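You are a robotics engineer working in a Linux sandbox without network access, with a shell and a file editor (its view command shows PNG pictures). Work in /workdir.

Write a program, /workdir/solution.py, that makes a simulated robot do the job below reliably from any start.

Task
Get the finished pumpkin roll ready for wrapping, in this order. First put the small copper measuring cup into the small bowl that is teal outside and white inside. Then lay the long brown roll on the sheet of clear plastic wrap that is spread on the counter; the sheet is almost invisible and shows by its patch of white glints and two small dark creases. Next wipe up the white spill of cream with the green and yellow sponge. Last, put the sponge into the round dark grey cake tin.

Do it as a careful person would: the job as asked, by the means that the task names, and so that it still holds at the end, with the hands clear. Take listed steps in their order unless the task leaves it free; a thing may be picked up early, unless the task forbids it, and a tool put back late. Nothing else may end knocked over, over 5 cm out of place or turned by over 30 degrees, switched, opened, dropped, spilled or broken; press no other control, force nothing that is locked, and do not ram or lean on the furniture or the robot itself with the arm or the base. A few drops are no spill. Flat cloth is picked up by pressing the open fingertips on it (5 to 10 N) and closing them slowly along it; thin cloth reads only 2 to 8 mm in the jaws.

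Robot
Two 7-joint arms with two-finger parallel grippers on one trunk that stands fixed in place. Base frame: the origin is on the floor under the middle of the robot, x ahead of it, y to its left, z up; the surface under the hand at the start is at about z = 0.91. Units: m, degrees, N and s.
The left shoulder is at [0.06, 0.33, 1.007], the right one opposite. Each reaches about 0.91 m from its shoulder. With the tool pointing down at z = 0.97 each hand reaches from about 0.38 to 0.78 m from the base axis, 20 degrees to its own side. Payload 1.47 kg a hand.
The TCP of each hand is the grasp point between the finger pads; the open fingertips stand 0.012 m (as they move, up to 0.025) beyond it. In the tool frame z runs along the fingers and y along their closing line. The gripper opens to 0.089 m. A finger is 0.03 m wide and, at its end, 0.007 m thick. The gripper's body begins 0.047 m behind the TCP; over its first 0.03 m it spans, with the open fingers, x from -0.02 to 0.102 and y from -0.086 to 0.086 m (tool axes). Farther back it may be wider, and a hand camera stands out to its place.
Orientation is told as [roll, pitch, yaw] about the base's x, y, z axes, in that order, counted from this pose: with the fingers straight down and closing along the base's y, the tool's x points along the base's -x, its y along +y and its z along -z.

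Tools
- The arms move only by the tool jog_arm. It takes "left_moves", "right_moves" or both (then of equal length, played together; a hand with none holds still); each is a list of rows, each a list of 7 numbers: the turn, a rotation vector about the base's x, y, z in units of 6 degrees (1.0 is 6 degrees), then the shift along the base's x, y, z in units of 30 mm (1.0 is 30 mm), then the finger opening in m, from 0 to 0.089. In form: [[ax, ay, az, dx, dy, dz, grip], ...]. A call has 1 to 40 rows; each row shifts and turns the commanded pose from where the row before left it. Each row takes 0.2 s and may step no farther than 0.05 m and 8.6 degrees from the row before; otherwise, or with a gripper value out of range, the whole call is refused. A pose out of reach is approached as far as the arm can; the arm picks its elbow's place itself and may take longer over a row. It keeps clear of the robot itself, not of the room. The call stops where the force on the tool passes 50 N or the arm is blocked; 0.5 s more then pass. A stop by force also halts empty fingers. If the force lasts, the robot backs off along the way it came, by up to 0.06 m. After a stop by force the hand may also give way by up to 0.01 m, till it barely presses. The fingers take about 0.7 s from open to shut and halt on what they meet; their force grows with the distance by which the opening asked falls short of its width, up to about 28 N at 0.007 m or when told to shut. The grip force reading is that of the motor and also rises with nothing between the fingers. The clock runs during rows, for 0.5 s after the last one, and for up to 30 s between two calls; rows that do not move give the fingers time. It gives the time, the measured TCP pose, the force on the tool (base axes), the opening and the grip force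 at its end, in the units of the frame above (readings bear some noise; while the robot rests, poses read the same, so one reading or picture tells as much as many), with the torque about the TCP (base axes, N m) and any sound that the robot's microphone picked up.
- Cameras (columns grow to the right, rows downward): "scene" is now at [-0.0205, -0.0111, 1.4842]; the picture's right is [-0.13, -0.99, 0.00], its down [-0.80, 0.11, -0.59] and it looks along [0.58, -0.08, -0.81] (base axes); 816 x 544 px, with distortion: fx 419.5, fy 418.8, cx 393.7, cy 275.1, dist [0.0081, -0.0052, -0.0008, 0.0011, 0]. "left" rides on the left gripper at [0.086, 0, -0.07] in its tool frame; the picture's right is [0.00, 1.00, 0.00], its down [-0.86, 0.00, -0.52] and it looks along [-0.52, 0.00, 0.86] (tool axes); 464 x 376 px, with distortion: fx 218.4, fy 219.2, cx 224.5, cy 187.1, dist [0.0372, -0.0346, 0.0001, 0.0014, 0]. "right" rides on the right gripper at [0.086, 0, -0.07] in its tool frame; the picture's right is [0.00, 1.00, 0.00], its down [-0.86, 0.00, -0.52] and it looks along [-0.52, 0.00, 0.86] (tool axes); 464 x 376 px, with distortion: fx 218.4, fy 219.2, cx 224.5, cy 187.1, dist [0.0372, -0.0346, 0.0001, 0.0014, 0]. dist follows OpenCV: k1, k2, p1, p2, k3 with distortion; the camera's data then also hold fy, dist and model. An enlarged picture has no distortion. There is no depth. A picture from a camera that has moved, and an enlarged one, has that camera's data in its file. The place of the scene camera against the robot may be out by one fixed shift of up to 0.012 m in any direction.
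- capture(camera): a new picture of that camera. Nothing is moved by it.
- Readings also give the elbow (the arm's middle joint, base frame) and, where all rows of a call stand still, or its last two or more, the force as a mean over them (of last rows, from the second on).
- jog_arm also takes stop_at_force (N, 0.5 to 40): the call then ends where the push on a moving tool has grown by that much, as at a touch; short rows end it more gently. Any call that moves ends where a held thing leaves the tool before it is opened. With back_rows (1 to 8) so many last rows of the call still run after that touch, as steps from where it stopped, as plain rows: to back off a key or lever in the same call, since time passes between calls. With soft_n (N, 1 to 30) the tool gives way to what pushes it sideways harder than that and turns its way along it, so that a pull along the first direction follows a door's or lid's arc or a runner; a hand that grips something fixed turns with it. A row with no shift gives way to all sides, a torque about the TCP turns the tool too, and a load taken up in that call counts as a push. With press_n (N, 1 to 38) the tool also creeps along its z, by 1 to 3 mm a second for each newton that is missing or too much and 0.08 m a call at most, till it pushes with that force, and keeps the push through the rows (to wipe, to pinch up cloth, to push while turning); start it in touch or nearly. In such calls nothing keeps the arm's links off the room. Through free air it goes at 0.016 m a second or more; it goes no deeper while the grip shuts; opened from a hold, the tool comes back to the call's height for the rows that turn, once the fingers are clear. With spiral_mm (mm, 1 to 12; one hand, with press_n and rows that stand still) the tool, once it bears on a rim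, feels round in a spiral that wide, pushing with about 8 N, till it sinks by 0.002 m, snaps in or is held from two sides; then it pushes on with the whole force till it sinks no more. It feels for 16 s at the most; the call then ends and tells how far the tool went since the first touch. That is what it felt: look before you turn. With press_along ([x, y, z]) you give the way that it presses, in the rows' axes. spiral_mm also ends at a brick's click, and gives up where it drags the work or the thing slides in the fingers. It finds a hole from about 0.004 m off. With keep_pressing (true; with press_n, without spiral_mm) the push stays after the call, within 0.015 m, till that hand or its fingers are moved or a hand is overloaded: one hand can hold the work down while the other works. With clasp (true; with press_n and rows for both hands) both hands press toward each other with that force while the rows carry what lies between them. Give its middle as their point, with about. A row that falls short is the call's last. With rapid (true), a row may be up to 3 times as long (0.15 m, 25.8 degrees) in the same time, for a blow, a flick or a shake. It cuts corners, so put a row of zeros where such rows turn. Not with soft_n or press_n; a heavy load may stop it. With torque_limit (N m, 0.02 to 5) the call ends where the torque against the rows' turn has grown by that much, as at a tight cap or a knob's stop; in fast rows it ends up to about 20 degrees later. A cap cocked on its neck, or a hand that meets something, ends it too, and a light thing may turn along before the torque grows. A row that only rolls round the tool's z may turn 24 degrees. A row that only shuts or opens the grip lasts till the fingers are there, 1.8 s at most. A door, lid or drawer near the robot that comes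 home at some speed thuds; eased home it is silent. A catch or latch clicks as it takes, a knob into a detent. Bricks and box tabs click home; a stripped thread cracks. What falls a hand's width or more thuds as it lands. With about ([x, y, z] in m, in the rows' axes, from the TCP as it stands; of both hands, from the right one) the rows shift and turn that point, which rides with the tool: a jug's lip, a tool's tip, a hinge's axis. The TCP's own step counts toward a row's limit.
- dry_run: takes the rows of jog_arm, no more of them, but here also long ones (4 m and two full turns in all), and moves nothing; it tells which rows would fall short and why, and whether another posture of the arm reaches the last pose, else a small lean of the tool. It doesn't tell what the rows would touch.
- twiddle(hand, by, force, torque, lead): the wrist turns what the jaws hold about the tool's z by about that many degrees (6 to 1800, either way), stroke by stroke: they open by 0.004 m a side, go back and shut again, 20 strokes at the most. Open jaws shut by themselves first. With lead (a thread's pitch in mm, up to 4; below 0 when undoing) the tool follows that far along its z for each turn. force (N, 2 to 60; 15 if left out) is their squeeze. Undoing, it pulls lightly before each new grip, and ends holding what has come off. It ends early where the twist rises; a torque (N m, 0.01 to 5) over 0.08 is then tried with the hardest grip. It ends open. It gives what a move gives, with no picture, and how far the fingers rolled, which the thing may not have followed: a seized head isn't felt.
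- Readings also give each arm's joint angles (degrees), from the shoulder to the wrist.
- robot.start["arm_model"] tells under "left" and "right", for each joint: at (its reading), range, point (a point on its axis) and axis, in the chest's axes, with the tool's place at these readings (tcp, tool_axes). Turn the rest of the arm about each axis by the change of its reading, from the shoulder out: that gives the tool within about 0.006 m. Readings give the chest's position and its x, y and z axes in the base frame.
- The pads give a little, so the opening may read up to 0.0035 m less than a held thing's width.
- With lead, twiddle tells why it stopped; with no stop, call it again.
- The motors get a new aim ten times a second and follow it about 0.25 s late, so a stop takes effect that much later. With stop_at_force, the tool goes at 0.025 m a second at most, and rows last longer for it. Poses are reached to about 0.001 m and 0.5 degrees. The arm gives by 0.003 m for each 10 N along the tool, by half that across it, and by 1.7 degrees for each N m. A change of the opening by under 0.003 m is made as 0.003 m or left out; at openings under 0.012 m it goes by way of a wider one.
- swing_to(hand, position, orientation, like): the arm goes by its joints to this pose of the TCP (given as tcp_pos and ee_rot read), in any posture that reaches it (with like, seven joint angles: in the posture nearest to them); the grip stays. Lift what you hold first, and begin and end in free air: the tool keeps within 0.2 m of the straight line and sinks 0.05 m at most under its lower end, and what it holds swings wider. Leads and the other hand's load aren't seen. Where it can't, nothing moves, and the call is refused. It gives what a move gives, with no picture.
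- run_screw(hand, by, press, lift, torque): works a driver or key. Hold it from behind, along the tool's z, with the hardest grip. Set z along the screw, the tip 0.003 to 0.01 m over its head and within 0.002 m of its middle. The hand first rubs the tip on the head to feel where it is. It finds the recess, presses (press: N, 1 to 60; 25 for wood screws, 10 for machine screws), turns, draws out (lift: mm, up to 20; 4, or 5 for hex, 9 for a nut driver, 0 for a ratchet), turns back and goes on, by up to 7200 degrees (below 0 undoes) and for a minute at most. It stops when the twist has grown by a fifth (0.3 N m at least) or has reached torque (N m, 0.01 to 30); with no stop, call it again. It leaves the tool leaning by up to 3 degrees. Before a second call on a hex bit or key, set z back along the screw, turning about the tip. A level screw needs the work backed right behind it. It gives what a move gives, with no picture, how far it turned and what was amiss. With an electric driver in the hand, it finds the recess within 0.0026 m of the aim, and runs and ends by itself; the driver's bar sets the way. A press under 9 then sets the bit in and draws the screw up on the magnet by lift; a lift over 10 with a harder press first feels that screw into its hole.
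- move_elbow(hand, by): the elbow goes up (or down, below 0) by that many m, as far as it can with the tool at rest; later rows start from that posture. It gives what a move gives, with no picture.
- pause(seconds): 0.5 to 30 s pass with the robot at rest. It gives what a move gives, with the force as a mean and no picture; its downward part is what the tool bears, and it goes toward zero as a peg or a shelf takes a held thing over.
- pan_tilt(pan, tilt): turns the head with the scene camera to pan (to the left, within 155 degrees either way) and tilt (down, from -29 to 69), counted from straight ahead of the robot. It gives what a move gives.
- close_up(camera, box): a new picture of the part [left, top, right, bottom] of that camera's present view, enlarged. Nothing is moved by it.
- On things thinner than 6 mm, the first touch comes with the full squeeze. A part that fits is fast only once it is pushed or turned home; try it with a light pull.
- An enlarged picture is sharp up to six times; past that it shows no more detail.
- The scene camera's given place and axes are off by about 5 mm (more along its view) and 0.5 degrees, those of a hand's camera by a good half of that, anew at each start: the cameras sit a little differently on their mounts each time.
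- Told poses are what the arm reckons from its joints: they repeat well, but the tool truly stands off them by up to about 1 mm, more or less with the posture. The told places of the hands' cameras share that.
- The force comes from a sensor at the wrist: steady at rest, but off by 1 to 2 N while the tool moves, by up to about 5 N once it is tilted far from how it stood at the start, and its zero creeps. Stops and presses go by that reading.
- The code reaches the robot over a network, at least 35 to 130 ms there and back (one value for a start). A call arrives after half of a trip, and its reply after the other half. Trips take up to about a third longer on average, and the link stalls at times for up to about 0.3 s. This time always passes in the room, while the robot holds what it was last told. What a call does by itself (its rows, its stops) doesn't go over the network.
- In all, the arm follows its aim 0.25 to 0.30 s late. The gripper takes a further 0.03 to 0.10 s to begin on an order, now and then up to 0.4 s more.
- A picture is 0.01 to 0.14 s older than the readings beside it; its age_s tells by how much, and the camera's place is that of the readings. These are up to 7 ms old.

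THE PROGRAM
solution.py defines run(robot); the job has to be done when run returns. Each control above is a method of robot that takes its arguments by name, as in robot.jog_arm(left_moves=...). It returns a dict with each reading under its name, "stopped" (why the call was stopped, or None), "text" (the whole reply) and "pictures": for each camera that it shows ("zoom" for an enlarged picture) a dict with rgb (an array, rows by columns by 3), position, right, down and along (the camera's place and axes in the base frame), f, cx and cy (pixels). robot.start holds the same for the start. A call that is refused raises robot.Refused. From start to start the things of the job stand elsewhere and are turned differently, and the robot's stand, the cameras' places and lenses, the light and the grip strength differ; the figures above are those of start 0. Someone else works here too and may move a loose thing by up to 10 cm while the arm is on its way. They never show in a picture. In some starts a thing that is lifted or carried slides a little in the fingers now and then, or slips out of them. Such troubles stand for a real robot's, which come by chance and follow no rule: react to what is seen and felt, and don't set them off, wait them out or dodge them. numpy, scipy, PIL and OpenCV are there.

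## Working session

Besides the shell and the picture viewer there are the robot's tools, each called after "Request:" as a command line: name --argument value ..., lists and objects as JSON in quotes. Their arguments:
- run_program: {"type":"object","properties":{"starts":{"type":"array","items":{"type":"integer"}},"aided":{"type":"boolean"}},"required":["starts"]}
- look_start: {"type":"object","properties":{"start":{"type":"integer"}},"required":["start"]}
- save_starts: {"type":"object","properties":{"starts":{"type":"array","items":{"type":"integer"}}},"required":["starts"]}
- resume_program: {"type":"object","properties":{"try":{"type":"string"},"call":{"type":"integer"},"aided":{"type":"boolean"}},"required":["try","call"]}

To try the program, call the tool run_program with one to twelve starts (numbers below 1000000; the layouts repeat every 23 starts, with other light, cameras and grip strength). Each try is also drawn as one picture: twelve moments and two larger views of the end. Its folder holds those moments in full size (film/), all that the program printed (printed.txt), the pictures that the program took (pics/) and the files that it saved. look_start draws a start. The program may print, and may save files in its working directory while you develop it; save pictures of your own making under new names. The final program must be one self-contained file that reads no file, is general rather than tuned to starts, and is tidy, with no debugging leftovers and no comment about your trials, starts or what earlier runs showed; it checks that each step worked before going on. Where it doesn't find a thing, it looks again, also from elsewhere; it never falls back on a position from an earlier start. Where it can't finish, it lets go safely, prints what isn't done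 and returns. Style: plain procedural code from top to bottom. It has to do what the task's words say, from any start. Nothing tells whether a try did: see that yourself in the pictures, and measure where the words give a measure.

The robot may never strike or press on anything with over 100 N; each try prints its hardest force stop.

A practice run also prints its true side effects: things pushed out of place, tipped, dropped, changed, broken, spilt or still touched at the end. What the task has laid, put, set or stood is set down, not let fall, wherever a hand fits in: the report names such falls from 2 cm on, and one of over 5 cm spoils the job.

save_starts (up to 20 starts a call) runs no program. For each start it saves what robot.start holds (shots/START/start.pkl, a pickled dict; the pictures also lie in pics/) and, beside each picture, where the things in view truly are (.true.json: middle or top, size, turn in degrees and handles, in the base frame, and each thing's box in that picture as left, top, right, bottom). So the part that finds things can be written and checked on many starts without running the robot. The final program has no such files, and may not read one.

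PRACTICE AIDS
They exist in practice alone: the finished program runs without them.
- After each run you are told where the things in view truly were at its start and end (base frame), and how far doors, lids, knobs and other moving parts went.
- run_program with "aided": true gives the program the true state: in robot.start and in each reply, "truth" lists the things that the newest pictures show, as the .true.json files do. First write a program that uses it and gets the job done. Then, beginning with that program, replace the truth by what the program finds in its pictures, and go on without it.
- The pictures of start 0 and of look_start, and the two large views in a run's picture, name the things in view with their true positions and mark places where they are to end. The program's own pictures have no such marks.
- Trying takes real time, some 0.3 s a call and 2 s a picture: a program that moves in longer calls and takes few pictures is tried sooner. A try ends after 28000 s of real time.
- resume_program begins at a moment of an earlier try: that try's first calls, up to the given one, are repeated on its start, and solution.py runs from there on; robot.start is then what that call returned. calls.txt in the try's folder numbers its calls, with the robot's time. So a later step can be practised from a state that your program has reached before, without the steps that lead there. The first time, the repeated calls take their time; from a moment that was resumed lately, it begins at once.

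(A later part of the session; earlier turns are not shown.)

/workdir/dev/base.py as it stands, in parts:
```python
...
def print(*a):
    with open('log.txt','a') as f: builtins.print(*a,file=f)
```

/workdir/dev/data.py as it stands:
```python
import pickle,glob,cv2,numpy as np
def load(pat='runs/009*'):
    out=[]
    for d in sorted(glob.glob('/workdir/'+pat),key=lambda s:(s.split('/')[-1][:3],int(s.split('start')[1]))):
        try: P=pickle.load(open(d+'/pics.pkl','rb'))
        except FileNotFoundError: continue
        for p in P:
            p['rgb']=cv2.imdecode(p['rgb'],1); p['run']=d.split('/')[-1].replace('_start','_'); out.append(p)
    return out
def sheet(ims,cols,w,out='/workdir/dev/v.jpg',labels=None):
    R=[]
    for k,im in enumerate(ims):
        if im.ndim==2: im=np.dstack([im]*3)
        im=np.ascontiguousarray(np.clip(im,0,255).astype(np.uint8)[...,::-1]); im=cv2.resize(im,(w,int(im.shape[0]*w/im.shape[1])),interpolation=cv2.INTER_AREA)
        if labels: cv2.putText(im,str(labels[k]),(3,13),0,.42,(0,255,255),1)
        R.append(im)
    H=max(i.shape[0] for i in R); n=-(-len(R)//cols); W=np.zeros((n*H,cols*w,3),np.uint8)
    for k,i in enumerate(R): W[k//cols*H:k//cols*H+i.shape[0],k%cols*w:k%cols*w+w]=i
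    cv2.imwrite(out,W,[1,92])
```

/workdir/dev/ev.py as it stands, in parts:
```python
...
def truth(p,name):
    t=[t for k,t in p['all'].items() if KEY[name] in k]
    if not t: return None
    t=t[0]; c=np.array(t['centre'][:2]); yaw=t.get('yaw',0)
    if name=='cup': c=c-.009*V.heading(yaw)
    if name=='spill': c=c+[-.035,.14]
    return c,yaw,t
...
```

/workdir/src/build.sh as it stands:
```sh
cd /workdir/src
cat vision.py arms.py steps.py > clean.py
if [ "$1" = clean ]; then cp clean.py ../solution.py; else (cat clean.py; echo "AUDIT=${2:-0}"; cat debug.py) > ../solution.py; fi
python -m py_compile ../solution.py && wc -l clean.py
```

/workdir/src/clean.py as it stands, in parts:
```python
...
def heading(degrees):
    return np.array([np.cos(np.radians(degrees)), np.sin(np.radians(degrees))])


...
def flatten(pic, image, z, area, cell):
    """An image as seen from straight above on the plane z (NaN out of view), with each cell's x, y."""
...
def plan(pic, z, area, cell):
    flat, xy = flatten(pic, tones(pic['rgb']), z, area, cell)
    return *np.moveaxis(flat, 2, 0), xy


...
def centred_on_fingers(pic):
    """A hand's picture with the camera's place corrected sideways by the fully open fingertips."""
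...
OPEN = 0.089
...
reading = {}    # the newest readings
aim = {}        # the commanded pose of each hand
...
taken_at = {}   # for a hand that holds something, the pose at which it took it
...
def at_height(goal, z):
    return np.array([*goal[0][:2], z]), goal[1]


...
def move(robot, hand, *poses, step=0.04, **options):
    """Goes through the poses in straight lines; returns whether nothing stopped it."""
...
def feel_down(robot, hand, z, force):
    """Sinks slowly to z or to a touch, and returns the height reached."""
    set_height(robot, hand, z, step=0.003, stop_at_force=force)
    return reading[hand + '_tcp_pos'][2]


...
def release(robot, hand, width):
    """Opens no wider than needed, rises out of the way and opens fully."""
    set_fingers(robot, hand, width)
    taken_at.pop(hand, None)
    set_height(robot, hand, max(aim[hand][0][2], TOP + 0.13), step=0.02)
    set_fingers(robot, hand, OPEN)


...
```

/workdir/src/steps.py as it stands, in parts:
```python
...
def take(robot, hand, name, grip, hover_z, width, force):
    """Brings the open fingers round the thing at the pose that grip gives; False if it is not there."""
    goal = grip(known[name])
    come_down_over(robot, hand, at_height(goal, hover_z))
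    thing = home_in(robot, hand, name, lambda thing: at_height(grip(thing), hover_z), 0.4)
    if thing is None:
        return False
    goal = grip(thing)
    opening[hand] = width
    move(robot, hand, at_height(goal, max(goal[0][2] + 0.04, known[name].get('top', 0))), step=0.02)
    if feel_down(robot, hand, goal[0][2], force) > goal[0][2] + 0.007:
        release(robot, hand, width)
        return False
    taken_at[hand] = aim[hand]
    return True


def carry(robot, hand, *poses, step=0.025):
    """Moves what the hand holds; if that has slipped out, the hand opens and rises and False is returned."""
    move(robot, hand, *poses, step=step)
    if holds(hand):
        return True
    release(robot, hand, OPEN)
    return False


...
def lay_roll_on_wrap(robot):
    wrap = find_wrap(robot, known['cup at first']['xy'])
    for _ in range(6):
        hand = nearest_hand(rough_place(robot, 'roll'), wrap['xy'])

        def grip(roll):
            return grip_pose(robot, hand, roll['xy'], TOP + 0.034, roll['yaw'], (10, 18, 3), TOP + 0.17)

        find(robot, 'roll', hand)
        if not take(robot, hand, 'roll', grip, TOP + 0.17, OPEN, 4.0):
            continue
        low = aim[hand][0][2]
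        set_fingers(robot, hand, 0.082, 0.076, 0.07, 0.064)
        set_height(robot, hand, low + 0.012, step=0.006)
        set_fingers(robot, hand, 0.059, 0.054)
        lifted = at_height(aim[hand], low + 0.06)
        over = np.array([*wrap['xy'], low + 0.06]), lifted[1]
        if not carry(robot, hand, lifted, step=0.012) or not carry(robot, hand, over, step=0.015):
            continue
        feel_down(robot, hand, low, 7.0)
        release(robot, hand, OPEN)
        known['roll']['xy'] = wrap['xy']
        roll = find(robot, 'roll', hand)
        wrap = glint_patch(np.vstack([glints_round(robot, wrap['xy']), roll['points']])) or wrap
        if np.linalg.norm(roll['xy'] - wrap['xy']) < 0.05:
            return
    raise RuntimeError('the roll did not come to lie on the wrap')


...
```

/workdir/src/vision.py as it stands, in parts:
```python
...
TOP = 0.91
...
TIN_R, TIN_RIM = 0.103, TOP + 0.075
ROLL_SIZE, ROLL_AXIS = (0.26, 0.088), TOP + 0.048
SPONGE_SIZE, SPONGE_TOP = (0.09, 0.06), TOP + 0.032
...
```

```bash
cd /workdir; d=$(ls -d runs/*_start0 | tail -1); grep -v -E "^   see .* None" $d/log.txt | cut -c1-175 | sed -n '20,200p'
```

```text
   see tin {'xy': [0.148, -0.204], 'score': 0.145} err [-295.6 -472.8]
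== put_cup_in_bowl
8 14.0 look_at/travel r [0.457, -0.443, 1.193] [0, 22, 164] F [-0.1, -0.2, -0.2] w 0.0887 0.0  
   see cup {'xy': [0.53, -0.458], 'score': 0.803, 'yaw': 180.0, 'upright': 1.0} err [ 0.9 -1.8]
10 16.6 look_at/travel r [0.57, -0.293, 1.187] [0, 31, -176] F [-0.2, -0.1, -0.1] w 0.0887 0.0  
   see bowl {'xy': [0.683, -0.27], 'score': 0.91} err [ 3.1 -0.2]
12 19.1 look_at/travel r [0.449, -0.436, 1.196] [0, 19, 165] F [-0.3, -0.3, -0.3] w 0.0887 0.0  
   see cup {'xy': [0.53, -0.46], 'score': 0.816, 'yaw': 180.0, 'upright': 1.0} err [ 0.8 -3.3]
16 22.1 take/come_down_over r [0.53, -0.46, 1.03] [0, 15, 164] F [-0.3, -0.2, -0.3] w 0.0887 0.0  
18 22.9 take/home_in r [0.53, -0.46, 1.03] [0, 15, 164] F [-0.2, -0.1, -0.3] w 0.0887 0.0  
   see cup {'xy': [0.533, -0.457], 'score': 0.93, 'yaw': 180.0, 'upright': 1.0} err [ 3.6 -0.2]
22 24.4 put_cup_in_bowl/take r [0.533, -0.457, 0.984] [0, 15, 165] F [-0.5, -0.4, 0.3] w 0.08 0.0  
23 27.8 feel_down/set_height r [0.533, -0.457, 0.942] [0, 15, 165] F [0.0, -0.2, -0.2] w 0.08 0.0  
24 29.8 g/put_cup_in_bowl/set_fingers r [0.532, -0.458, 0.943] [0, 15, 165] F [-0.6, -2.0, -0.1] w 0.0564 27.0  
   TRUTH copper measuring cup [0.52, -0.457, 0.925] -> [0.673, -0.272, 1.031] 5
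26 33.4 set_down_in/carry r [0.683, -0.27, 1.05] [0, 20, -175] F [0.0, 0.0, -0.4] w 0.0564 27.2  
28 34.3 set_down_in/home_in r [0.682, -0.27, 1.05] [0, 20, -175] F [0.1, -0.1, -0.6] w 0.0564 27.3  
   see bowl {'xy': [0.682, -0.271], 'score': 0.444} err [ 1.9 -1.3]
   TRUTH copper measuring cup [0.673, -0.273, 1.031] -> [0.671, -0.274, 0.986] 5
33 36.0 set_down_in/carry r [0.682, -0.272, 1.005] [0, 20, -175] F [-0.1, -0.1, -0.5] w 0.0564 28.4  
   TRUTH copper measuring cup [0.671, -0.274, 0.986] -> [0.672, -0.274, 0.933] 4
34 40.6 feel_down/set_height r [0.682, -0.271, 0.952] [0, 20, -175] F [0.0, -0.3, 0.0] w 0.0564 27.0 STOP stopped in row 20 (right hand): the force on the tool changed by as m
35 41.5 set_down_in/release/set_fingers r [0.682, -0.271, 0.952] [0, 20, -175] F [0.0, -0.2, 0.0] w 0.0648 0.0  
36 43.1 release/set_height r [0.682, -0.272, 1.04] [0, 20, -175] F [0.0, -0.3, -0.4] w 0.0648 0.1  
37 44.1 set_down_in/release/set_fingers r [0.682, -0.272, 1.04] [0, 20, -175] F [0.3, -0.2, -0.1] w 0.0887 0.0  
39 45.9 travel/rise r [0.681, -0.272, 1.18] [0, 20, -175] F [-0.4, 0.1, -0.2] w 0.0887 0.1  
40 47.3 look_at/travel r [0.535, -0.285, 1.184] [0, 31, -174] F [-0.1, 0.0, 0.1] w 0.0887 0.1  
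   see bowl {'xy': [0.684, -0.272], 'score': 0.908} err [ 4. -2.]
   see cup {'xy': [0.684, -0.271], 'score': 0.936, 'yaw': 205.0, 'upright': 1.0} err [ 4.1 -0.4]
== lay_roll_on_wrap
43 49.2 look_at/travel r [0.443, -0.435, 1.267] [0, 19, 165] F [-0.2, -0.3, -0.3] w 0.0887 0.0  
   wrap 1189 (array([ 0.452, -0.404]), np.float64(0.09))
46 50.4 look_at/travel r [0.429, -0.4, 1.279] [0, 9, 169] F [-0.3, -0.5, -0.2] w 0.0887 0.0  
   wrap 2629 (array([ 0.435, -0.407]), np.float64(0.112))
49 52.6 look_at/travel r [0.372, -0.161, 1.215] [0, 4, -151] F [-0.5, -0.4, 0.1] w 0.0887 0.0  
   see roll {'xy': [0.377, -0.157], 'yaw': 4.699, 'size': [0.265, 0.09], 'area': 0.021, 'score': 0.835} err [-2.7  3.6]
53 55.0 take/come_down_over r [0.377, -0.157, 1.081] [0, 10, -175] F [0.0, -0.4, -0.1] w 0.0887 0.1  
55 55.8 take/home_in r [0.377, -0.157, 1.081] [0, 10, -175] F [-0.1, -0.3, 0.1] w 0.0887 0.0  
   see roll {'xy': [0.369, -0.159], 'yaw': 5.194, 'size': [0.266, 0.088], 'area': 0.02, 'score': 0.854} err [-11.2   1.9]
59 56.8 take/home_in r [0.369, -0.159, 1.081] [0, 10, -175] F [-0.2, -0.1, 0.1] w 0.0887 0.1  
   see roll {'xy': [0.372, -0.159], 'yaw': 5.332, 'size': [0.273, 0.088], 'area': 0.021, 'score': 0.841} err [-8.5  2.4]
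63 58.6 lay_roll_on_wrap/take r [0.371, -0.158, 0.985] [0, 10, -175] F [0.2, -0.3, -0.2] w 0.0887 0.2  
64 61.8 feel_down/set_height r [0.372, -0.159, 0.954] [0, 10, -175] F [0.2, -1.5, 2.4] w 0.0887 0.7 STOP stopped in row 13 (right hand): the force on the tool changed by as mu
65 62.6 take/release/set_fingers r [0.372, -0.159, 0.954] [0, 10, -175] F [0.1, -1.3, 2.4] w 0.0887 1.0  
66 64.2 release/set_height r [0.371, -0.159, 1.039] [0, 10, -175] F [0.2, -0.3, 0.0] w 0.0887 0.0  
67 65.0 take/release/set_fingers r [0.371, -0.158, 1.039] [0, 10, -175] F [0.1, -0.3, -0.1] w 0.0887 0.2  
69 66.7 travel/rise r [0.372, -0.159, 1.18] [0, 10, -175] F [0.0, 0.0, 0.1] w 0.0887 0.0  
70 68.0 look_at/travel r [0.37, -0.16, 1.215] [0, 3, -151] F [0.1, -0.2, -0.1] w 0.0887 0.1  
   see roll {'xy': [0.374, -0.158], 'yaw': 4.764, 'size': [0.255, 0.091], 'area': 0.02, 'score': 0.849} err [-6.2  3.8]
74 70.3 take/come_down_over r [0.374, -0.158, 1.079] [0, 10, -175] F [-0.3, -0.2, 0.2] w 0.0887 0.1  
76 71.1 take/home_in r [0.374, -0.158, 1.079] [0, 10, -175] F [-0.2, -0.3, 0.0] w 0.0887 0.1  
   see roll {'xy': [0.372, -0.159], 'yaw': 5.29, 'size': [0.275, 0.088], 'area': 0.021, 'score': 0.829} err [-8.4  2.9]
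80 72.9 lay_roll_on_wrap/take r [0.372, -0.158, 0.983] [0, 10, -175] F [0.0, 0.0, 0.2] w 0.0887 0.0  
81 76.2 feel_down/set_height r [0.372, -0.16, 0.952] [0, 10, -175] F [0.2, -1.4, 1.9] w 0.0887 0.3 STOP stopped in row 13 (right hand): the force on the tool changed by as muc
82 77.0 take/release/set_fingers r [0.372, -0.159, 0.952] [0, 10, -175] F [0.1, -1.6, 1.8] w 0.0887 0.5  
83 78.6 release/set_height r [0.371, -0.159, 1.039] [0, 10, -175] F [-0.1, -0.4, -0.2] w 0.0887 0.1  
84 79.3 take/release/set_fingers r [0.371, -0.159, 1.039] [0, 10, -175] F [-0.2, -0.3, -0.1] w 0.0887 0.0  
86 81.1 travel/rise r [0.371, -0.159, 1.179] [0, 10, -175] F [-0.3, -0.4, -0.4] w 0.0887 0.0  
87 82.7 look_at/travel r [0.37, -0.159, 1.215] [-1, 3, -151] F [0.0, -0.3, 0.1] w 0.0887 0.0  
   see roll {'xy': [0.381, -0.158], 'yaw': 4.764, 'size': [0.269, 0.091], 'area': 0.021, 'score': 0.818} err [0.8 4.3]
91 84.9 take/come_down_over r [0.38, -0.157, 1.079] [0, 10, -175] F [-0.1, -0.4, 0.1] w 0.0887 0.0  
93 85.8 take/home_in r [0.38, -0.157, 1.079] [0, 10, -175] F [-0.1, -0.3, -0.1] w 0.0887 0.0  
   see roll {'xy': [0.37, -0.159], 'yaw': 5.332, 'size': [0.27, 0.088], 'area': 0.021, 'score': 0.835} err [-10.2   2.6]
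97 86.8 take/home_in r [0.37, -0.159, 1.079] [0, 10, -175] F [-0.1, -0.5, -0.3] w 0.0887 0.0  
   see roll {'xy': [0.37, -0.159], 'yaw': 5.194, 'size': [0.268, 0.088], 'area': 0.021, 'score': 0.847} err [-9.9  3. ]
101 88.6 lay_roll_on_wrap/take r [0.369, -0.158, 0.983] [0, 10, -175] F [0.1, -0.3, -0.2] w 0.0887 0.0  
102 91.8 feel_down/set_height r [0.37, -0.159, 0.953] [0, 10, -175] F [0.3, -1.8, 2.8] w 0.0887 0.4 STOP stopped in row 13 (right hand): the force on the tool changed by as mu
103 92.5 take/release/set_fingers r [0.37, -0.159, 0.953] [0, 10, -175] F [0.4, -1.9, 2.6] w 0.0887 0.5  
104 94.1 release/set_height r [0.369, -0.158, 1.039] [0, 10, -175] F [-0.1, -0.6, -0.2] w 0.0887 0.2  
105 94.9 take/release/set_fingers r [0.37, -0.158, 1.039] [0, 10, -175] F [0.3, -0.6, 0.0] w 0.0887 0.0  
107 96.5 travel/rise r [0.369, -0.159, 1.18] [0, 10, -175] F [0.4, -0.2, -0.1] w 0.0887 0.0  
108 97.9 look_at/travel r [0.368, -0.158, 1.215] [-1, 3, -151] F [-0.1, -0.3, 0.2] w 0.0887 0.1  
   see roll {'xy': [0.379, -0.158], 'yaw': 4.917, 'size': [0.266, 0.091], 'area': 0.021, 'score': 0.834} err [-1.4  4.3]
112 100.1 take/come_down_over r [0.379, -0.157, 1.08] [0, 10, -175] F [0.0, -0.1, 0.3] w 0.0887 0.2  
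114 101.0 take/home_in r [0.378, -0.157, 1.079] [0, 10, -175] F [0.0, -0.4, 0.0] w 0.0887 0.1  
   see roll {'xy': [0.368, -0.159], 'yaw': 5.332, 'size': [0.266, 0.088], 'area': 0.02, 'score': 0.851} err [-12.1   2.6]
118 102.0 take/home_in r [0.368, -0.158, 1.079] [0, 10, -175] F [0.0, -0.3, 0.0] w 0.0887 0.0  
   see roll {'xy': [0.37, -0.159], 'yaw': 5.262, 'size': [0.268, 0.088], 'area': 0.021, 'score': 0.85} err [-9.9  2.8]
122 103.8 lay_roll_on_wrap/take r [0.369, -0.158, 0.984] [0, 10, -175] F [0.0, -0.3, 0.5] w 0.0887 0.0  
123 107.0 feel_down/set_height r [0.37, -0.16, 0.953] [0, 10, -175] F [0.1, -1.5, 2.7] w 0.0887 0.4 STOP stopped in row 13 (right hand): the force on the tool changed by as mu
124 107.8 take/release/set_fingers r [0.369, -0.159, 0.953] [0, 10, -175] F [0.7, -1.9, 2.7] w 0.0887 0.5  
125 109.4 release/set_height r [0.37, -0.159, 1.039] [0, 10, -175] F [-0.1, -0.6, 0.1] w 0.0887 0.0  
126 110.2 take/release/set_fingers r [0.37, -0.159, 1.039] [0, 10, -175] F [-0.1, -0.4, 0.1] w 0.0887 0.0  
128 111.8 travel/rise r [0.369, -0.158, 1.18] [-1, 10, -175] F [0.1, -0.3, -0.1] w 0.0887 0.1  
129 113.2 look_at/travel r [0.369, -0.159, 1.215] [-1, 3, -151] F [-0.1, -0.2, 0.0] w 0.0887 0.1  
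   see roll {'xy': [0.378, -0.158], 'yaw': 4.97, 'size': [0.267, 0.091], 'area': 0.021, 'score': 0.823} err [-2.   4.5]
133 115.4 take/come_down_over r [0.378, -0.157, 1.079] [-1, 10, -175] F [-0.1, -0.2, -0.1] w 0.0887 0.0  
135 116.2 take/home_in r [0.378, -0.157, 1.079] [-1, 10, -175] F [-0.1, -0.2, 0.1] w 0.0887 0.0  
   see roll {'xy': [0.371, -0.159], 'yaw': 4.899, 'size': [0.273, 0.089], 'area': 0.021, 'score': 0.815} err [-9.4  2.7]
139 118.0 lay_roll_on_wrap/take r [0.37, -0.158, 0.982] [0, 10, -175] F [0.4, -0.3, 0.2] w 0.0887 0.0  
140 121.3 feel_down/set_height r [0.37, -0.159, 0.952] [0, 10, -175] F [0.3, -1.8, 2.6] w 0.0887 0.6 STOP stopped in row 13 (right hand): the force on the tool changed by as m
141 122.1 take/release/set_fingers r [0.371, -0.159, 0.952] [0, 10, -175] F [0.3, -1.4, 2.4] w 0.0887 1.0  
142 123.7 release/set_height r [0.37, -0.159, 1.039] [0, 10, -175] F [0.0, -0.2, -0.4] w 0.0887 0.0  
143 124.5 take/release/set_fingers r [0.37, -0.159, 1.04] [0, 10, -175] F [-0.1, -0.2, -0.1] w 0.0887 0.0  
145 126.1 travel/rise r [0.37, -0.159, 1.179] [0, 10, -175] F [0.2, -0.2, -0.3] w 0.0887 0.0  
146 127.5 look_at/travel r [0.369, -0.159, 1.215] [0, 3, -152] F [-0.2, -0.3, 0.1] w 0.0887 0.0  
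   see roll {'xy': [0.373, -0.158], 'yaw': 4.764, 'size': [0.256, 0.091], 'area': 0.02, 'score': 0.845} err [-7.   3.6]
150 129.7 take/come_down_over r [0.373, -0.158, 1.079] [0, 10, -176] F [0.0, 0.0, 0.1] w 0.0887 0.1  
152 130.6 take/home_in r [0.373, -0.158, 1.079] [0, 10, -176] F [0.0, -0.1, 0.0] w 0.0887 0.2  
   see roll {'xy': [0.368, -0.159], 'yaw': 5.194, 'size': [0.266, 0.088], 'area': 0.02, 'score': 0.851} err [-11.7   2.8]
156 132.4 lay_roll_on_wrap/take r [0.368, -0.159, 0.983] [0, 10, -175] F [-0.2, -0.2, 0.2] w 0.0887 0.1  
157 135.7 feel_down/set_height r [0.368, -0.16, 0.952] [0, 10, -175] F [0.3, -1.6, 2.9] w 0.0887 0.3 STOP stopped in row 14 (right hand): the force on the tool changed by as m
158 136.5 take/release/set_fingers r [0.368, -0.16, 0.952] [0, 10, -175] F [0.4, -1.7, 2.7] w 0.0887 0.2  
159 138.2 release/set_height r [0.368, -0.159, 1.039] [0, 10, -175] F [0.0, -0.3, 0.0] w 0.0887 0.1  
160 139.0 take/release/set_fingers r [0.368, -0.159, 1.039] [0, 10, -175] F [0.0, 0.0, 0.0] w 0.0887 0.1  
162 140.8 park/rise r [0.368, -0.16, 1.179] [0, 10, -175] F [-0.2, -0.2, -0.1] w 0.0887 0.0  
163 142.7 clear_hands/park r [0.419, -0.363, 1.328] [0, 10, 180] F [0.3, -0.2, -0.3] w 0.0887 0.1  
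```

```bash
cd /workdir/dev; cat > t7.py <<'E'
from ev import *
P=load('runs/011*'); ims=[];lab=[]
p=[p for p in P if p['tag']=='home_in' and 'roll' in p['ctx']][0]
q=[p for p in P if p['tag']=='home_in' and 'cup' in p['ctx']]
ims+=[p['rgb'],q[0]['rgb'],q[1]['rgb']]
p=V.centred_on_fingers(p)
c,yaw,t=truth(p,'roll'); A=(c[0]-.08,c[0]+.08,c[1]-.08,c[1]+.08)
im,xy=V.flatten(p,p['rgb'].astype(np.float32),.95,A,.0004); im=np.nan_to_num(im)
red,blue,light,xy=V.plan(p,.95,A,.0004)
m=(red - 0.5 * blue > 0.22) & (red > 0.06) & (blue < -0.12) & (light + 0.8 * red > -0.45)
ac=(xy-c)@V.heading(95); al=(xy-c)@V.heading(5)
for o in (-.0443,0,.0443): im[abs(ac-o)<.0003]=(0,255,255)
m3=np.dstack([m*200.]*3)
for o in (-.0443,0,.0443): m3[abs(ac-o)<.0003]=(0,255,255)
ims+=[im,m3]
for o in list(range(-50,-33,2))+list(range(36,53,2)):
    s=(abs(ac-o/1e3)<.0005)&(abs(al)<.03); print(o,np.round([red[s].mean(),blue[s].mean(),light[s].mean(),m[s].mean()],2))
sheet(ims,3,520)
E
python t7.py
```

```text
-50 [-0.15  0.18  0.3   0.  ]
-48 [-0.15  0.18  0.29  0.  ]
-46 [-0.15  0.18  0.27  0.  ]
-44 [-0.13  0.16  0.27  0.  ]
-42 [-0.06  0.07  0.26  0.  ]
-40 [ 0.05 -0.09  0.14  0.01]
-38 [ 0.15 -0.27 -0.01  0.81]
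-36 [ 0.19 -0.35 -0.12  0.92]
-34 [ 0.13 -0.3   0.03  0.68]
36 [ 0.34 -0.72 -0.32  1.  ]
38 [ 0.34 -0.73 -0.31  1.  ]
40 [ 0.35 -0.74 -0.35  1.  ]
42 [ 0.34 -0.6  -0.44  1.  ]
44 [ 0.22 -0.29 -0.43  0.65]
46 [ 0.12 -0.12 -0.37  0.07]
48 [ 0.09 -0.1  -0.33  0.  ]
50 [ 0.08 -0.09 -0.3   0.  ]
52 [ 0.07 -0.09 -0.26  0.  ]
```

View /workdir/dev/v.jpg

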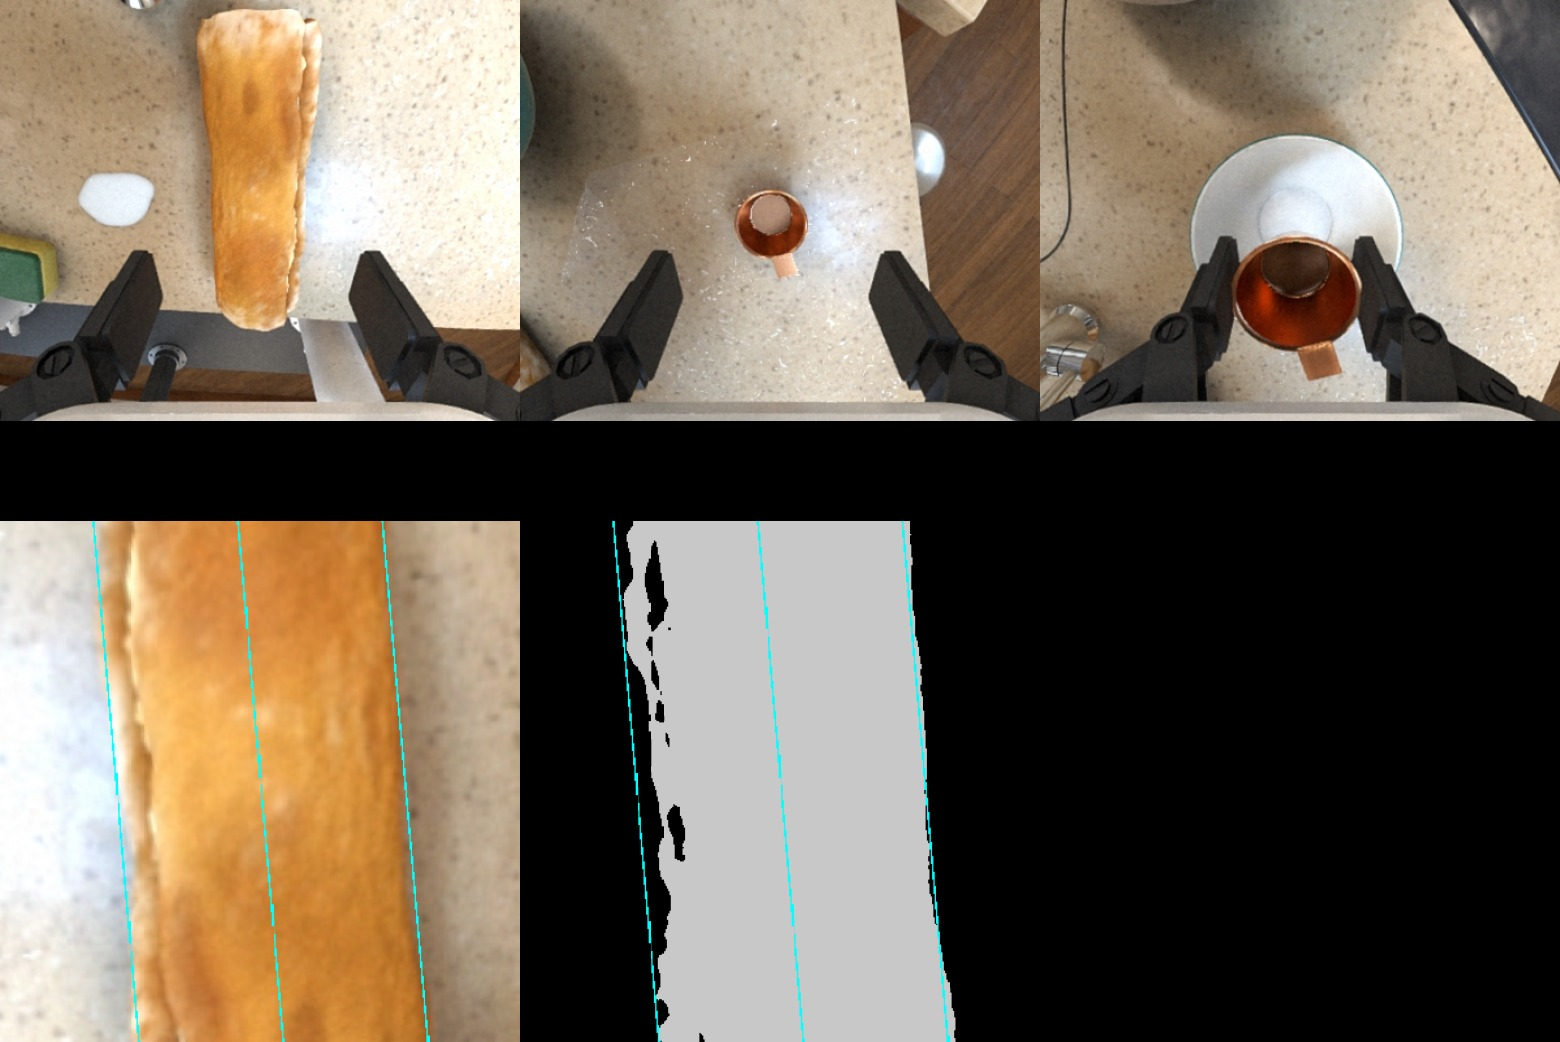

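```bash
cd /workdir/src; python - <<'E'
s=open('vision.py').read()
s=s.replace("ROLL_SIZE, ROLL_AXIS = (0.26, 0.088), TOP + 0.048","ROLL_SIZE, ROLL_TOP = (0.25, 0.08), TOP + 0.072").replace("ROLL_AXIS","ROLL_TOP")
open('vision.py','w').write(s)
s=open('steps.py').read()
a=s.index("    move(robot, hand, at_height(goal, max(goal[0][2] + 0.04"); b=s.index("def carry")
s=s[:a]+'''    move(robot, hand, at_height(goal, goal[0][2] + 0.045), step=0.02)
    unloaded, closing = np.array(reading[hand + '_wrist_force']), goal[1][:, 1]
    for _ in range(4):
        if feel_down(robot, hand, goal[0][2], force) < goal[0][2] + 0.004:
            taken_at[hand] = aim[hand]
            return True
        sideways = (reading[hand + '_wrist_force'] - unloaded) @ closing
        if abs(sideways) < 0.4:
            break
        move(robot, hand, (aim[hand][0] + 0.002 * np.sign(sideways) * closing + [0, 0, 0.003], goal[1]))
    release(robot, hand, width)
    return False


'''+s[b:]
s=s.replace("TOP + 0.17, OPEN, 4.0)","TOP + 0.17, OPEN, 3.0)")
open('steps.py','w').write(s)
E
sh build.sh dev
```

```text
775 clean.py
```

Request:
run_program --starts '[0]' --aided true

```text
start 0: the program ran to its end; ended at 244 s after 205 calls; force stops 0; side effects: none; picture: runs/012_start0/film.png
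truly, at the start (base frame, m): copper measuring cup middle [0.52, -0.457, 0.925], turned -178.0 degrees; cereal bowl middle [0.68, -0.27, 0.944], turned -90.0 degrees; pumpkin roll middle [0.38, -0.161, 0.946]; plastic wrap sheet middle [0.425, -0.396, 0.91], its own corners [[0.245, -0.245, 0.91], [0.312, -0.495, 0.91], [0.605, -0.545, 0.91], [0.536, -0.327, 0.91]], 96% lying open; sponge middle [0.264, 0.113, 0.926]; cake tin middle [0.444, 0.269, 0.947], turned 86.0 degrees; tap lever middle [0.545, -0.093, 0.967], turned to 0.0 degrees (shut 0.0, open 55.0)
truly, at the end (base frame, m): copper measuring cup middle [0.674, -0.277, 0.933], turned -152.0 degrees; cereal bowl middle [0.68, -0.27, 0.944], turned -90.0 degrees; pumpkin roll middle [0.43, -0.401, 0.946]; plastic wrap sheet middle [0.425, -0.396, 0.91], its own corners [[0.245, -0.245, 0.91], [0.312, -0.495, 0.91], [0.605, -0.545, 0.91], [0.536, -0.327, 0.91]], 96% lying open; sponge middle [0.267, 0.109, 0.926]; cake tin middle [0.444, 0.269, 0.947], turned 86.0 degrees
truly, parts that move: tap lever turns from 0 (shut) to 55 (open) degrees: 0 at the start, 0 to 0 on the way, 0 at the end
Stopped: the tin was not found. Not done: putting the sponge into the tin.
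```

```bash
cd /workdir; d=$(ls -d runs/*_start0 | tail -1); sed -n '/== lay_roll/,$p' $d/log.txt | grep -v -E "look_at/travel|travel/rise" | cut -c1-150 | head -130
```

```text
== lay_roll_on_wrap
   wrap 1203 (array([ 0.451, -0.406]), np.float64(0.094))
   wrap 2665 (array([ 0.431, -0.403]), np.float64(0.111))
   see roll {'xy': [0.383, -0.155], 'yaw': 5.262, 'size': [0.246, 0.084], 'area': 0.018, 'score': 0.831} err [3.2 5.6]
53 55.6 take/come_down_over r [0.383, -0.154, 1.08] [0, 10, -175] F [0.0, -0.2, 0.0] w 0.0887 0.1  
55 56.4 take/home_in r [0.383, -0.155, 1.08] [0, 10, -175] F [0.1, -0.1, 0.1] w 0.0887 0.1  
   see roll {'xy': [0.382, -0.157], 'yaw': 5.274, 'size': [0.241, 0.078], 'area': 0.016, 'score': 0.814} err [2. 4.]
59 58.3 lay_roll_on_wrap/take r [0.382, -0.156, 0.989] [0, 10, -175] F [0.0, -0.4, 0.2] w 0.0887 0.0  
60 61.5 feel_down/set_height r [0.382, -0.157, 0.959] [0, 10, -175] F [0.0, -1.3, 2.0] w 0.0887 0.4 STOP stopped in row 13 (right hand): the force on 
61 62.2 lay_roll_on_wrap/take r [0.382, -0.159, 0.962] [0, 10, -174] F [-0.1, -0.4, 0.8] w 0.0887 0.5  
62 64.0 feel_down/set_height r [0.382, -0.159, 0.954] [0, 10, -174] F [0.0, -1.2, 2.6] w 0.0887 0.2 STOP stopped in row 6 (right hand): the force on t
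63 64.9 lay_roll_on_wrap/take r [0.382, -0.16, 0.956] [0, 10, -175] F [0.3, -0.5, 1.3] w 0.0887 0.7  
64 66.7 feel_down/set_height r [0.383, -0.161, 0.949] [0, 10, -175] F [-0.2, -1.0, 2.1] w 0.0887 0.4 STOP stopped in row 5 (right hand): the force on 
65 67.4 lay_roll_on_wrap/take r [0.382, -0.163, 0.951] [0, 10, -175] F [-0.1, 0.0, 0.0] w 0.0887 0.2  
66 68.6 feel_down/set_height r [0.383, -0.163, 0.944] [0, 10, -175] F [-0.1, -0.2, 1.9] w 0.0887 0.0  
67 70.8 g/lay_roll_on_wrap/set_fingers r [0.383, -0.162, 0.945] [0, 10, -175] F [-0.6, -0.3, 4.1] w 0.0655 6.9  
68 72.0 lay_roll_on_wrap/set_height r [0.382, -0.163, 0.953] [0, 10, -175] F [-0.1, -0.3, -4.3] w 0.0648 4.1  
69 73.7 g/lay_roll_on_wrap/set_fingers r [0.383, -0.162, 0.954] [0, 10, -175] F [-0.7, 0.0, -1.3] w 0.056 8.6  
   TRUTH pumpkin roll [0.381, -0.163, 0.946] -> [0.382, -0.165, 0.982] 
70 75.2 lay_roll_on_wrap/carry r [0.383, -0.163, 1.003] [0, 10, -175] F [-0.1, -0.2, -7.6] w 0.0553 5.4  
   TRUTH pumpkin roll [0.382, -0.165, 0.982] -> [0.43, -0.403, 0.978] 
71 79.2 lay_roll_on_wrap/carry r [0.43, -0.402, 1.003] [0, 10, -175] F [0.0, -0.1, -7.8] w 0.0547 5.1  
   TRUTH pumpkin roll [0.43, -0.403, 0.978] -> [0.43, -0.403, 0.947] 
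72 83.2 feel_down/set_height r [0.431, -0.402, 0.961] [0, 10, -175] F [0.3, 0.1, -2.3] w 0.0553 5.6 STOP stopped in row 17 (right hand): the force on 
73 84.8 lay_roll_on_wrap/release/set_fingers r [0.43, -0.402, 0.961] [0, 10, -175] F [0.2, -0.1, 0.1] w 0.0887 0.0  
74 87.0 release/set_height r [0.43, -0.402, 1.038] [0, 10, -175] F [-0.1, -0.6, 0.1] w 0.0887 0.1  
75 87.8 lay_roll_on_wrap/release/set_fingers r [0.43, -0.402, 1.038] [0, 10, -175] F [-0.1, -0.4, 0.0] w 0.0887 0.0  
   see roll {'xy': [0.433, -0.401], 'yaw': 4.764, 'size': [0.239, 0.081], 'area': 0.016, 'score': 0.797} err [ 3.3 -0. ]
   wrap 5188 (array([ 0.424, -0.398]), np.float64(0.108))
== wipe_spill
83 92.9 travel/park r [0.42, -0.364, 1.328] [0, 10, -180] F [-0.4, -0.7, -0.2] w 0.0887 0.2  
   see tin {'xy': [0.448, 0.276], 'score': 0.978} err [3.9 7. ]
   see spill {'xy': [0.353, -0.01], 'yaw': -90.0, 'size': [0.08, 0.062], 'area': 0.004, 'score': 0.887} 
   see sponge {'xy': [0.27, 0.116], 'yaw': 82.648, 'size': [0.094, 0.064], 'area': 0.006, 'score': 0.862} err [6.3 2.7]
94 101.2 take/come_down_over l [0.27, 0.116, 1.04] [0, 4, 83] F [0.2, -0.2, 0.3] w 0.0887 0.1  
96 102.0 take/home_in l [0.27, 0.116, 1.04] [0, 4, 83] F [0.2, 0.1, 0.3] w 0.0887 0.0  
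   see sponge {'xy': [0.267, 0.11], 'yaw': 82.405, 'size': [0.094, 0.064], 'area': 0.006, 'score': 0.857} err [ 3.  -2.8]
100 103.4 take_sponge/take l [0.267, 0.111, 0.989] [0, 4, 83] F [0.3, -0.2, 0.2] w 0.0781 0.0  
101 107.2 feel_down/set_height l [0.267, 0.111, 0.945] [0, 4, 83] F [0.3, 0.0, 0.1] w 0.0781 0.0  
   TRUTH sponge [0.264, 0.113, 0.926] -> [0.268, 0.112, 0.926] 
102 109.0 wipe_spill/take_sponge/set_fingers l [0.268, 0.11, 0.947] [0, 4, 83] F [-0.3, 0.3, 4.8] w 0.0464 7.4  
   TRUTH sponge [0.268, 0.112, 0.926] -> [0.267, 0.112, 1.016] 
103 110.3 take_sponge/carry l [0.267, 0.111, 1.04] [0, 4, 83] F [0.2, -0.3, 0.4] w 0.0485 4.5  
   TRUTH sponge [0.267, 0.112, 1.016] -> [0.353, -0.008, 1.016] 
105 113.1 wipe_spill/come_down_over l [0.352, -0.01, 1.04] [0, 4, 72] F [0.4, -0.3, 0.3] w 0.0485 5.6  
   TRUTH sponge [0.353, -0.008, 1.016] -> [0.354, -0.008, 0.946] 
106 114.3 wipe_spill/carry l [0.352, -0.01, 0.97] [0, 4, 72] F [0.3, 0.1, 0.6] w 0.0485 4.9  
   TRUTH sponge [0.354, -0.008, 0.946] -> [0.354, -0.008, 0.927] 
107 116.9 feel_down/set_height l [0.354, -0.01, 0.949] [0, 4, 72] F [0.2, 0.1, 1.8] w 0.0485 5.6 STOP stopped in row 10 (left hand): the force on the 
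   TRUTH sponge [0.354, -0.008, 0.927] -> [0.389, -0.003, 0.926] 
108 125.5 g/wipe_spill l [0.386, -0.005, 0.945] [-1, 4, 72] F [2.3, -1.0, 4.6] w 0.0488 5.9  
   TRUTH sponge [0.389, -0.003, 0.926] -> [0.352, -0.006, 0.926] 
109 128.3 g/wipe_spill l [0.353, -0.009, 0.945] [0, 4, 72] F [-2.2, 1.0, 4.9] w 0.0488 6.9  
   TRUTH sponge [0.352, -0.006, 0.926] -> [0.354, -0.007, 1.014] 
110 129.8 wipe_spill/carry l [0.353, -0.009, 1.038] [0, 4, 72] F [0.2, 0.1, -0.1] w 0.0485 5.8  
   TRUTH sponge [0.354, -0.007, 1.014] -> [0.354, -0.007, 1.153] 
   TRUTH sponge [0.354, -0.007, 1.153] -> [0.314, 0.035, 1.175] 
   TRUTH sponge [0.314, 0.035, 1.174] -> [0.354, -0.008, 1.015] 
117 136.9 wipe_spill/come_down_over l [0.353, -0.01, 1.039] [0, 4, 72] F [-0.2, -0.3, 0.7] w 0.0485 5.2  
   TRUTH sponge [0.354, -0.008, 1.015] -> [0.354, -0.008, 0.944] 
118 138.8 wipe_spill/carry l [0.353, -0.009, 0.968] [0, 4, 72] F [0.4, -0.1, 0.2] w 0.0485 5.5  
   TRUTH sponge [0.354, -0.008, 0.944] -> [0.355, -0.008, 0.927] 
119 141.2 feel_down/set_height l [0.354, -0.01, 0.949] [0, 4, 72] F [0.4, -0.5, 1.4] w 0.0485 6.1 STOP stopped in row 9 (left hand): the force on the 
   TRUTH sponge [0.355, -0.008, 0.927] -> [0.388, -0.004, 0.926] 
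120 149.8 g/wipe_spill l [0.386, -0.005, 0.946] [0, 4, 72] F [1.9, -1.1, 3.6] w 0.0488 7.0  
   TRUTH sponge [0.388, -0.004, 0.926] -> [0.352, -0.007, 0.926] 
121 152.6 g/wipe_spill l [0.353, -0.009, 0.944] [0, 4, 71] F [-2.1, 0.9, 5.2] w 0.0488 6.6  
   TRUTH sponge [0.352, -0.007, 0.926] -> [0.354, -0.008, 1.014] 
122 154.8 wipe_spill/carry l [0.353, -0.01, 1.038] [0, 4, 72] F [0.2, -0.2, 0.1] w 0.0485 5.7  
   TRUTH sponge [0.354, -0.008, 1.014] -> [0.353, -0.008, 1.153] 
   TRUTH sponge [0.353, -0.008, 1.153] -> [0.314, 0.034, 1.174] 
== put_sponge_in_tin
   TRUTH sponge [0.314, 0.034, 1.174] -> [0.422, 0.279, 1.182] 
   see tin {'xy': [0.452, 0.276], 'score': 0.344} err [8.  6.7]
   see tin {'xy': [0.452, 0.272], 'score': 0.342} err [8.2 3. ]
   see tin {'xy': [0.452, 0.272], 'score': 0.335} err [8.3 3.1]
   TRUTH sponge [0.423, 0.275, 1.181] -> [0.421, 0.362, 1.302] 
134 164.0 survey/park l [0.42, 0.363, 1.326] [0, 10, 180] F [0.9, -0.6, 0.0] w 0.0485 5.2  
   see tin {'xy': [0.46, 0.272], 'score': 0.868} err [16.1  2.8]
   see tin {'xy': [0.452, 0.272], 'score': 0.512} err [7.9 3.4]
   see tin {'xy': [0.152, -0.193], 'score': 0.181} err [-292.2 -461.6]
   TRUTH sponge [0.42, 0.362, 1.302] -> [0.426, 0.276, 1.181] 
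   see tin {'xy': [0.452, 0.272], 'score': 0.315} err [8.1 2.9]
   TRUTH sponge [0.427, 0.276, 1.181] -> [0.423, 0.276, 1.183] 
   see tin {'xy': [0.452, 0.272], 'score': 0.338} err [8.2 3.3]
   see tin {'xy': [0.452, 0.273], 'score': 0.339} err [8.3 3.5]
144 170.1 put_sponge_in_tin/find/guesses r [0.419, -0.363, 1.328] [0, 10, -180] F [0.0, -0.4, -0.2] w 0.0887 0.0  
   see tin {'xy': [0.912, -0.368], 'score': 0.222} err [ 468.4 -637.1]
146 172.4 put_sponge_in_tin/find/guesses r [0.419, -0.363, 1.328] [0, 10, -180] F [-0.1, -0.3, -0.3] w 0.0887 0.0  
   see tin {'xy': [0.46, 0.276], 'score': 0.884} err [16.1  7.1]
   TRUTH sponge [0.423, 0.276, 1.182] -> [0.427, 0.28, 1.181] 
   see tin {'xy': [0.456, 0.272], 'score': 0.318} err [11.5  3.4]
   TRUTH sponge [0.427, 0.28, 1.181] -> [0.425, 0.276, 1.181] 
   see tin {'xy': [0.455, 0.273], 'score': 0.324} err [11.1  3.6]
   see tin {'xy': [0.455, 0.273], 'score': 0.319} err [10.7  3.7]
154 176.8 put_sponge_in_tin/find/guesses r [0.42, -0.364, 1.328] [0, 10, -180] F [0.0, -0.3, -0.3] w 0.0887 0.1  
   see tin {'xy': [0.46, 0.272], 'score': 0.885} err [16.3  3.1]
   see tin {'xy': [0.452, 0.272], 'score': 0.308} err [8.3 3.2]
   see tin {'xy': [0.452, 0.272], 'score': 0.337} err [8.3 3.3]
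   see tin {'xy': [0.452, 0.272], 'score': 0.34} err [8.4 3.4]
   TRUTH sponge [0.424, 0.276, 1.183] -> [0.362, 0.158, 1.191] 
   see tin {'xy': [0.452, 0.272], 'score': 0.718} err [8.1 3.1]
   TRUTH sponge [0.362, 0.158, 1.191] -> [0.423, 0.275, 1.182] 
   see tin {'xy': [0.452, 0.272], 'score': 0.333} err [8.2 3.3]
   see tin {'xy': [0.452, 0.272], 'score': 0.333} err [8.3 3.5]
   TRUTH sponge [0.424, 0.275, 1.182] -> [0.368, 0.483, 1.192] 
   see tin {'xy': [0.444, 0.28], 'score': 0.742} err [-0.1 10.9]
   TRUTH sponge [0.368, 0.483, 1.192] -> [0.421, 0.283, 1.183] 
   see tin {'xy': [0.455, 0.272], 'score': 0.373} err [11.3  3.2]
   TRUTH sponge [0.421, 0.283, 1.183] -> [0.425, 0.276, 1.181] 
   see tin {'xy': [0.455, 0.272], 'score': 0.327} err [10.8  3.4]
   TRUTH sponge [0.425, 0.277, 1.181] -> [0.508, 0.199, 1.16] 
   see tin {'xy': [0.765, 0.264], 'score': 0.143} err [320.6  -4.7]
   TRUTH sponge [0.508, 0.199, 1.16] -> [0.507, 0.445, 1.161] 
   see tin {'xy': [0.451, 0.272], 'score': 0.287} err [7.4 3.1]
   TRUTH sponge [0.507, 0.445, 1.161] -> [0.423, 0.275, 1.182] 
   see tin {'xy': [0.455, 0.272], 'score': 0.328} err [11.1  3.3]
   see tin {'xy': [0.455, 0.273], 'score': 0.325} err [10.9  3.5]
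   TRUTH sponge [0.425, 0.276, 1.181] -> [0.292, -0.052, 1.162] 
   see tin {'xy': [0.124, -0.108], 'score': 0.134} err [-320.2 -376.7]
   TRUTH sponge [0.292, -0.052, 1.161] -> [0.535, -0.073, 1.161] 
   see tin {'xy': [0.764, 0.04], 'score': 0.088} err [ 320.4 -229.2]
   TRUTH sponge [0.535, -0.073, 1.161] -> [0.296, 0.7, 1.162] 
   see tin {'xy': [0.387, 0.559], 'score': 0.036} err [-56.5 289.9]
   TRUTH sponge [0.296, 0.699, 1.162] -> [0.421, 0.362, 1.302] 
188 210.8 travel/park l [0.419, 0.363, 1.326] [0, 10, -180] F [0.3, 0.0, 0.4] w 0.0485 5.2  
   see tin {'xy': [0.204, -0.331], 'score': 0.136} err [-239.9 -600. ]
   see tin {'xy': [0.788, -0.556], 'score': 0.058} err [ 343.8 -824.6]
   see tin {'xy': [0.433, -0.525], 'score': 0.037} err [ -11.4 -794.4]
195 219.0 run/clear_hands l [0.419, 0.362, 1.326] [0, 10, -180] F [0.2, -0.2, 0.4] w 0.0485 5.2  
```

```bash
cd /workdir/dev; cat > t8.py <<'E'
from ev import *
P=load('runs/012*'); S=[p for p in P if p['ctx']=='wipe_spill' and (p['zoom'] or p['tag']=='home_in')]+[p for p in P if p['ctx']=='put_sponge_in_tin'][:1]+[p for p in P if 'roll' in p['ctx']][-1:]
sheet([p['rgb'] for p in S],3,520,labels=[p['n'] for p in S])
E
python t8.py
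```

```text
(no output)
```

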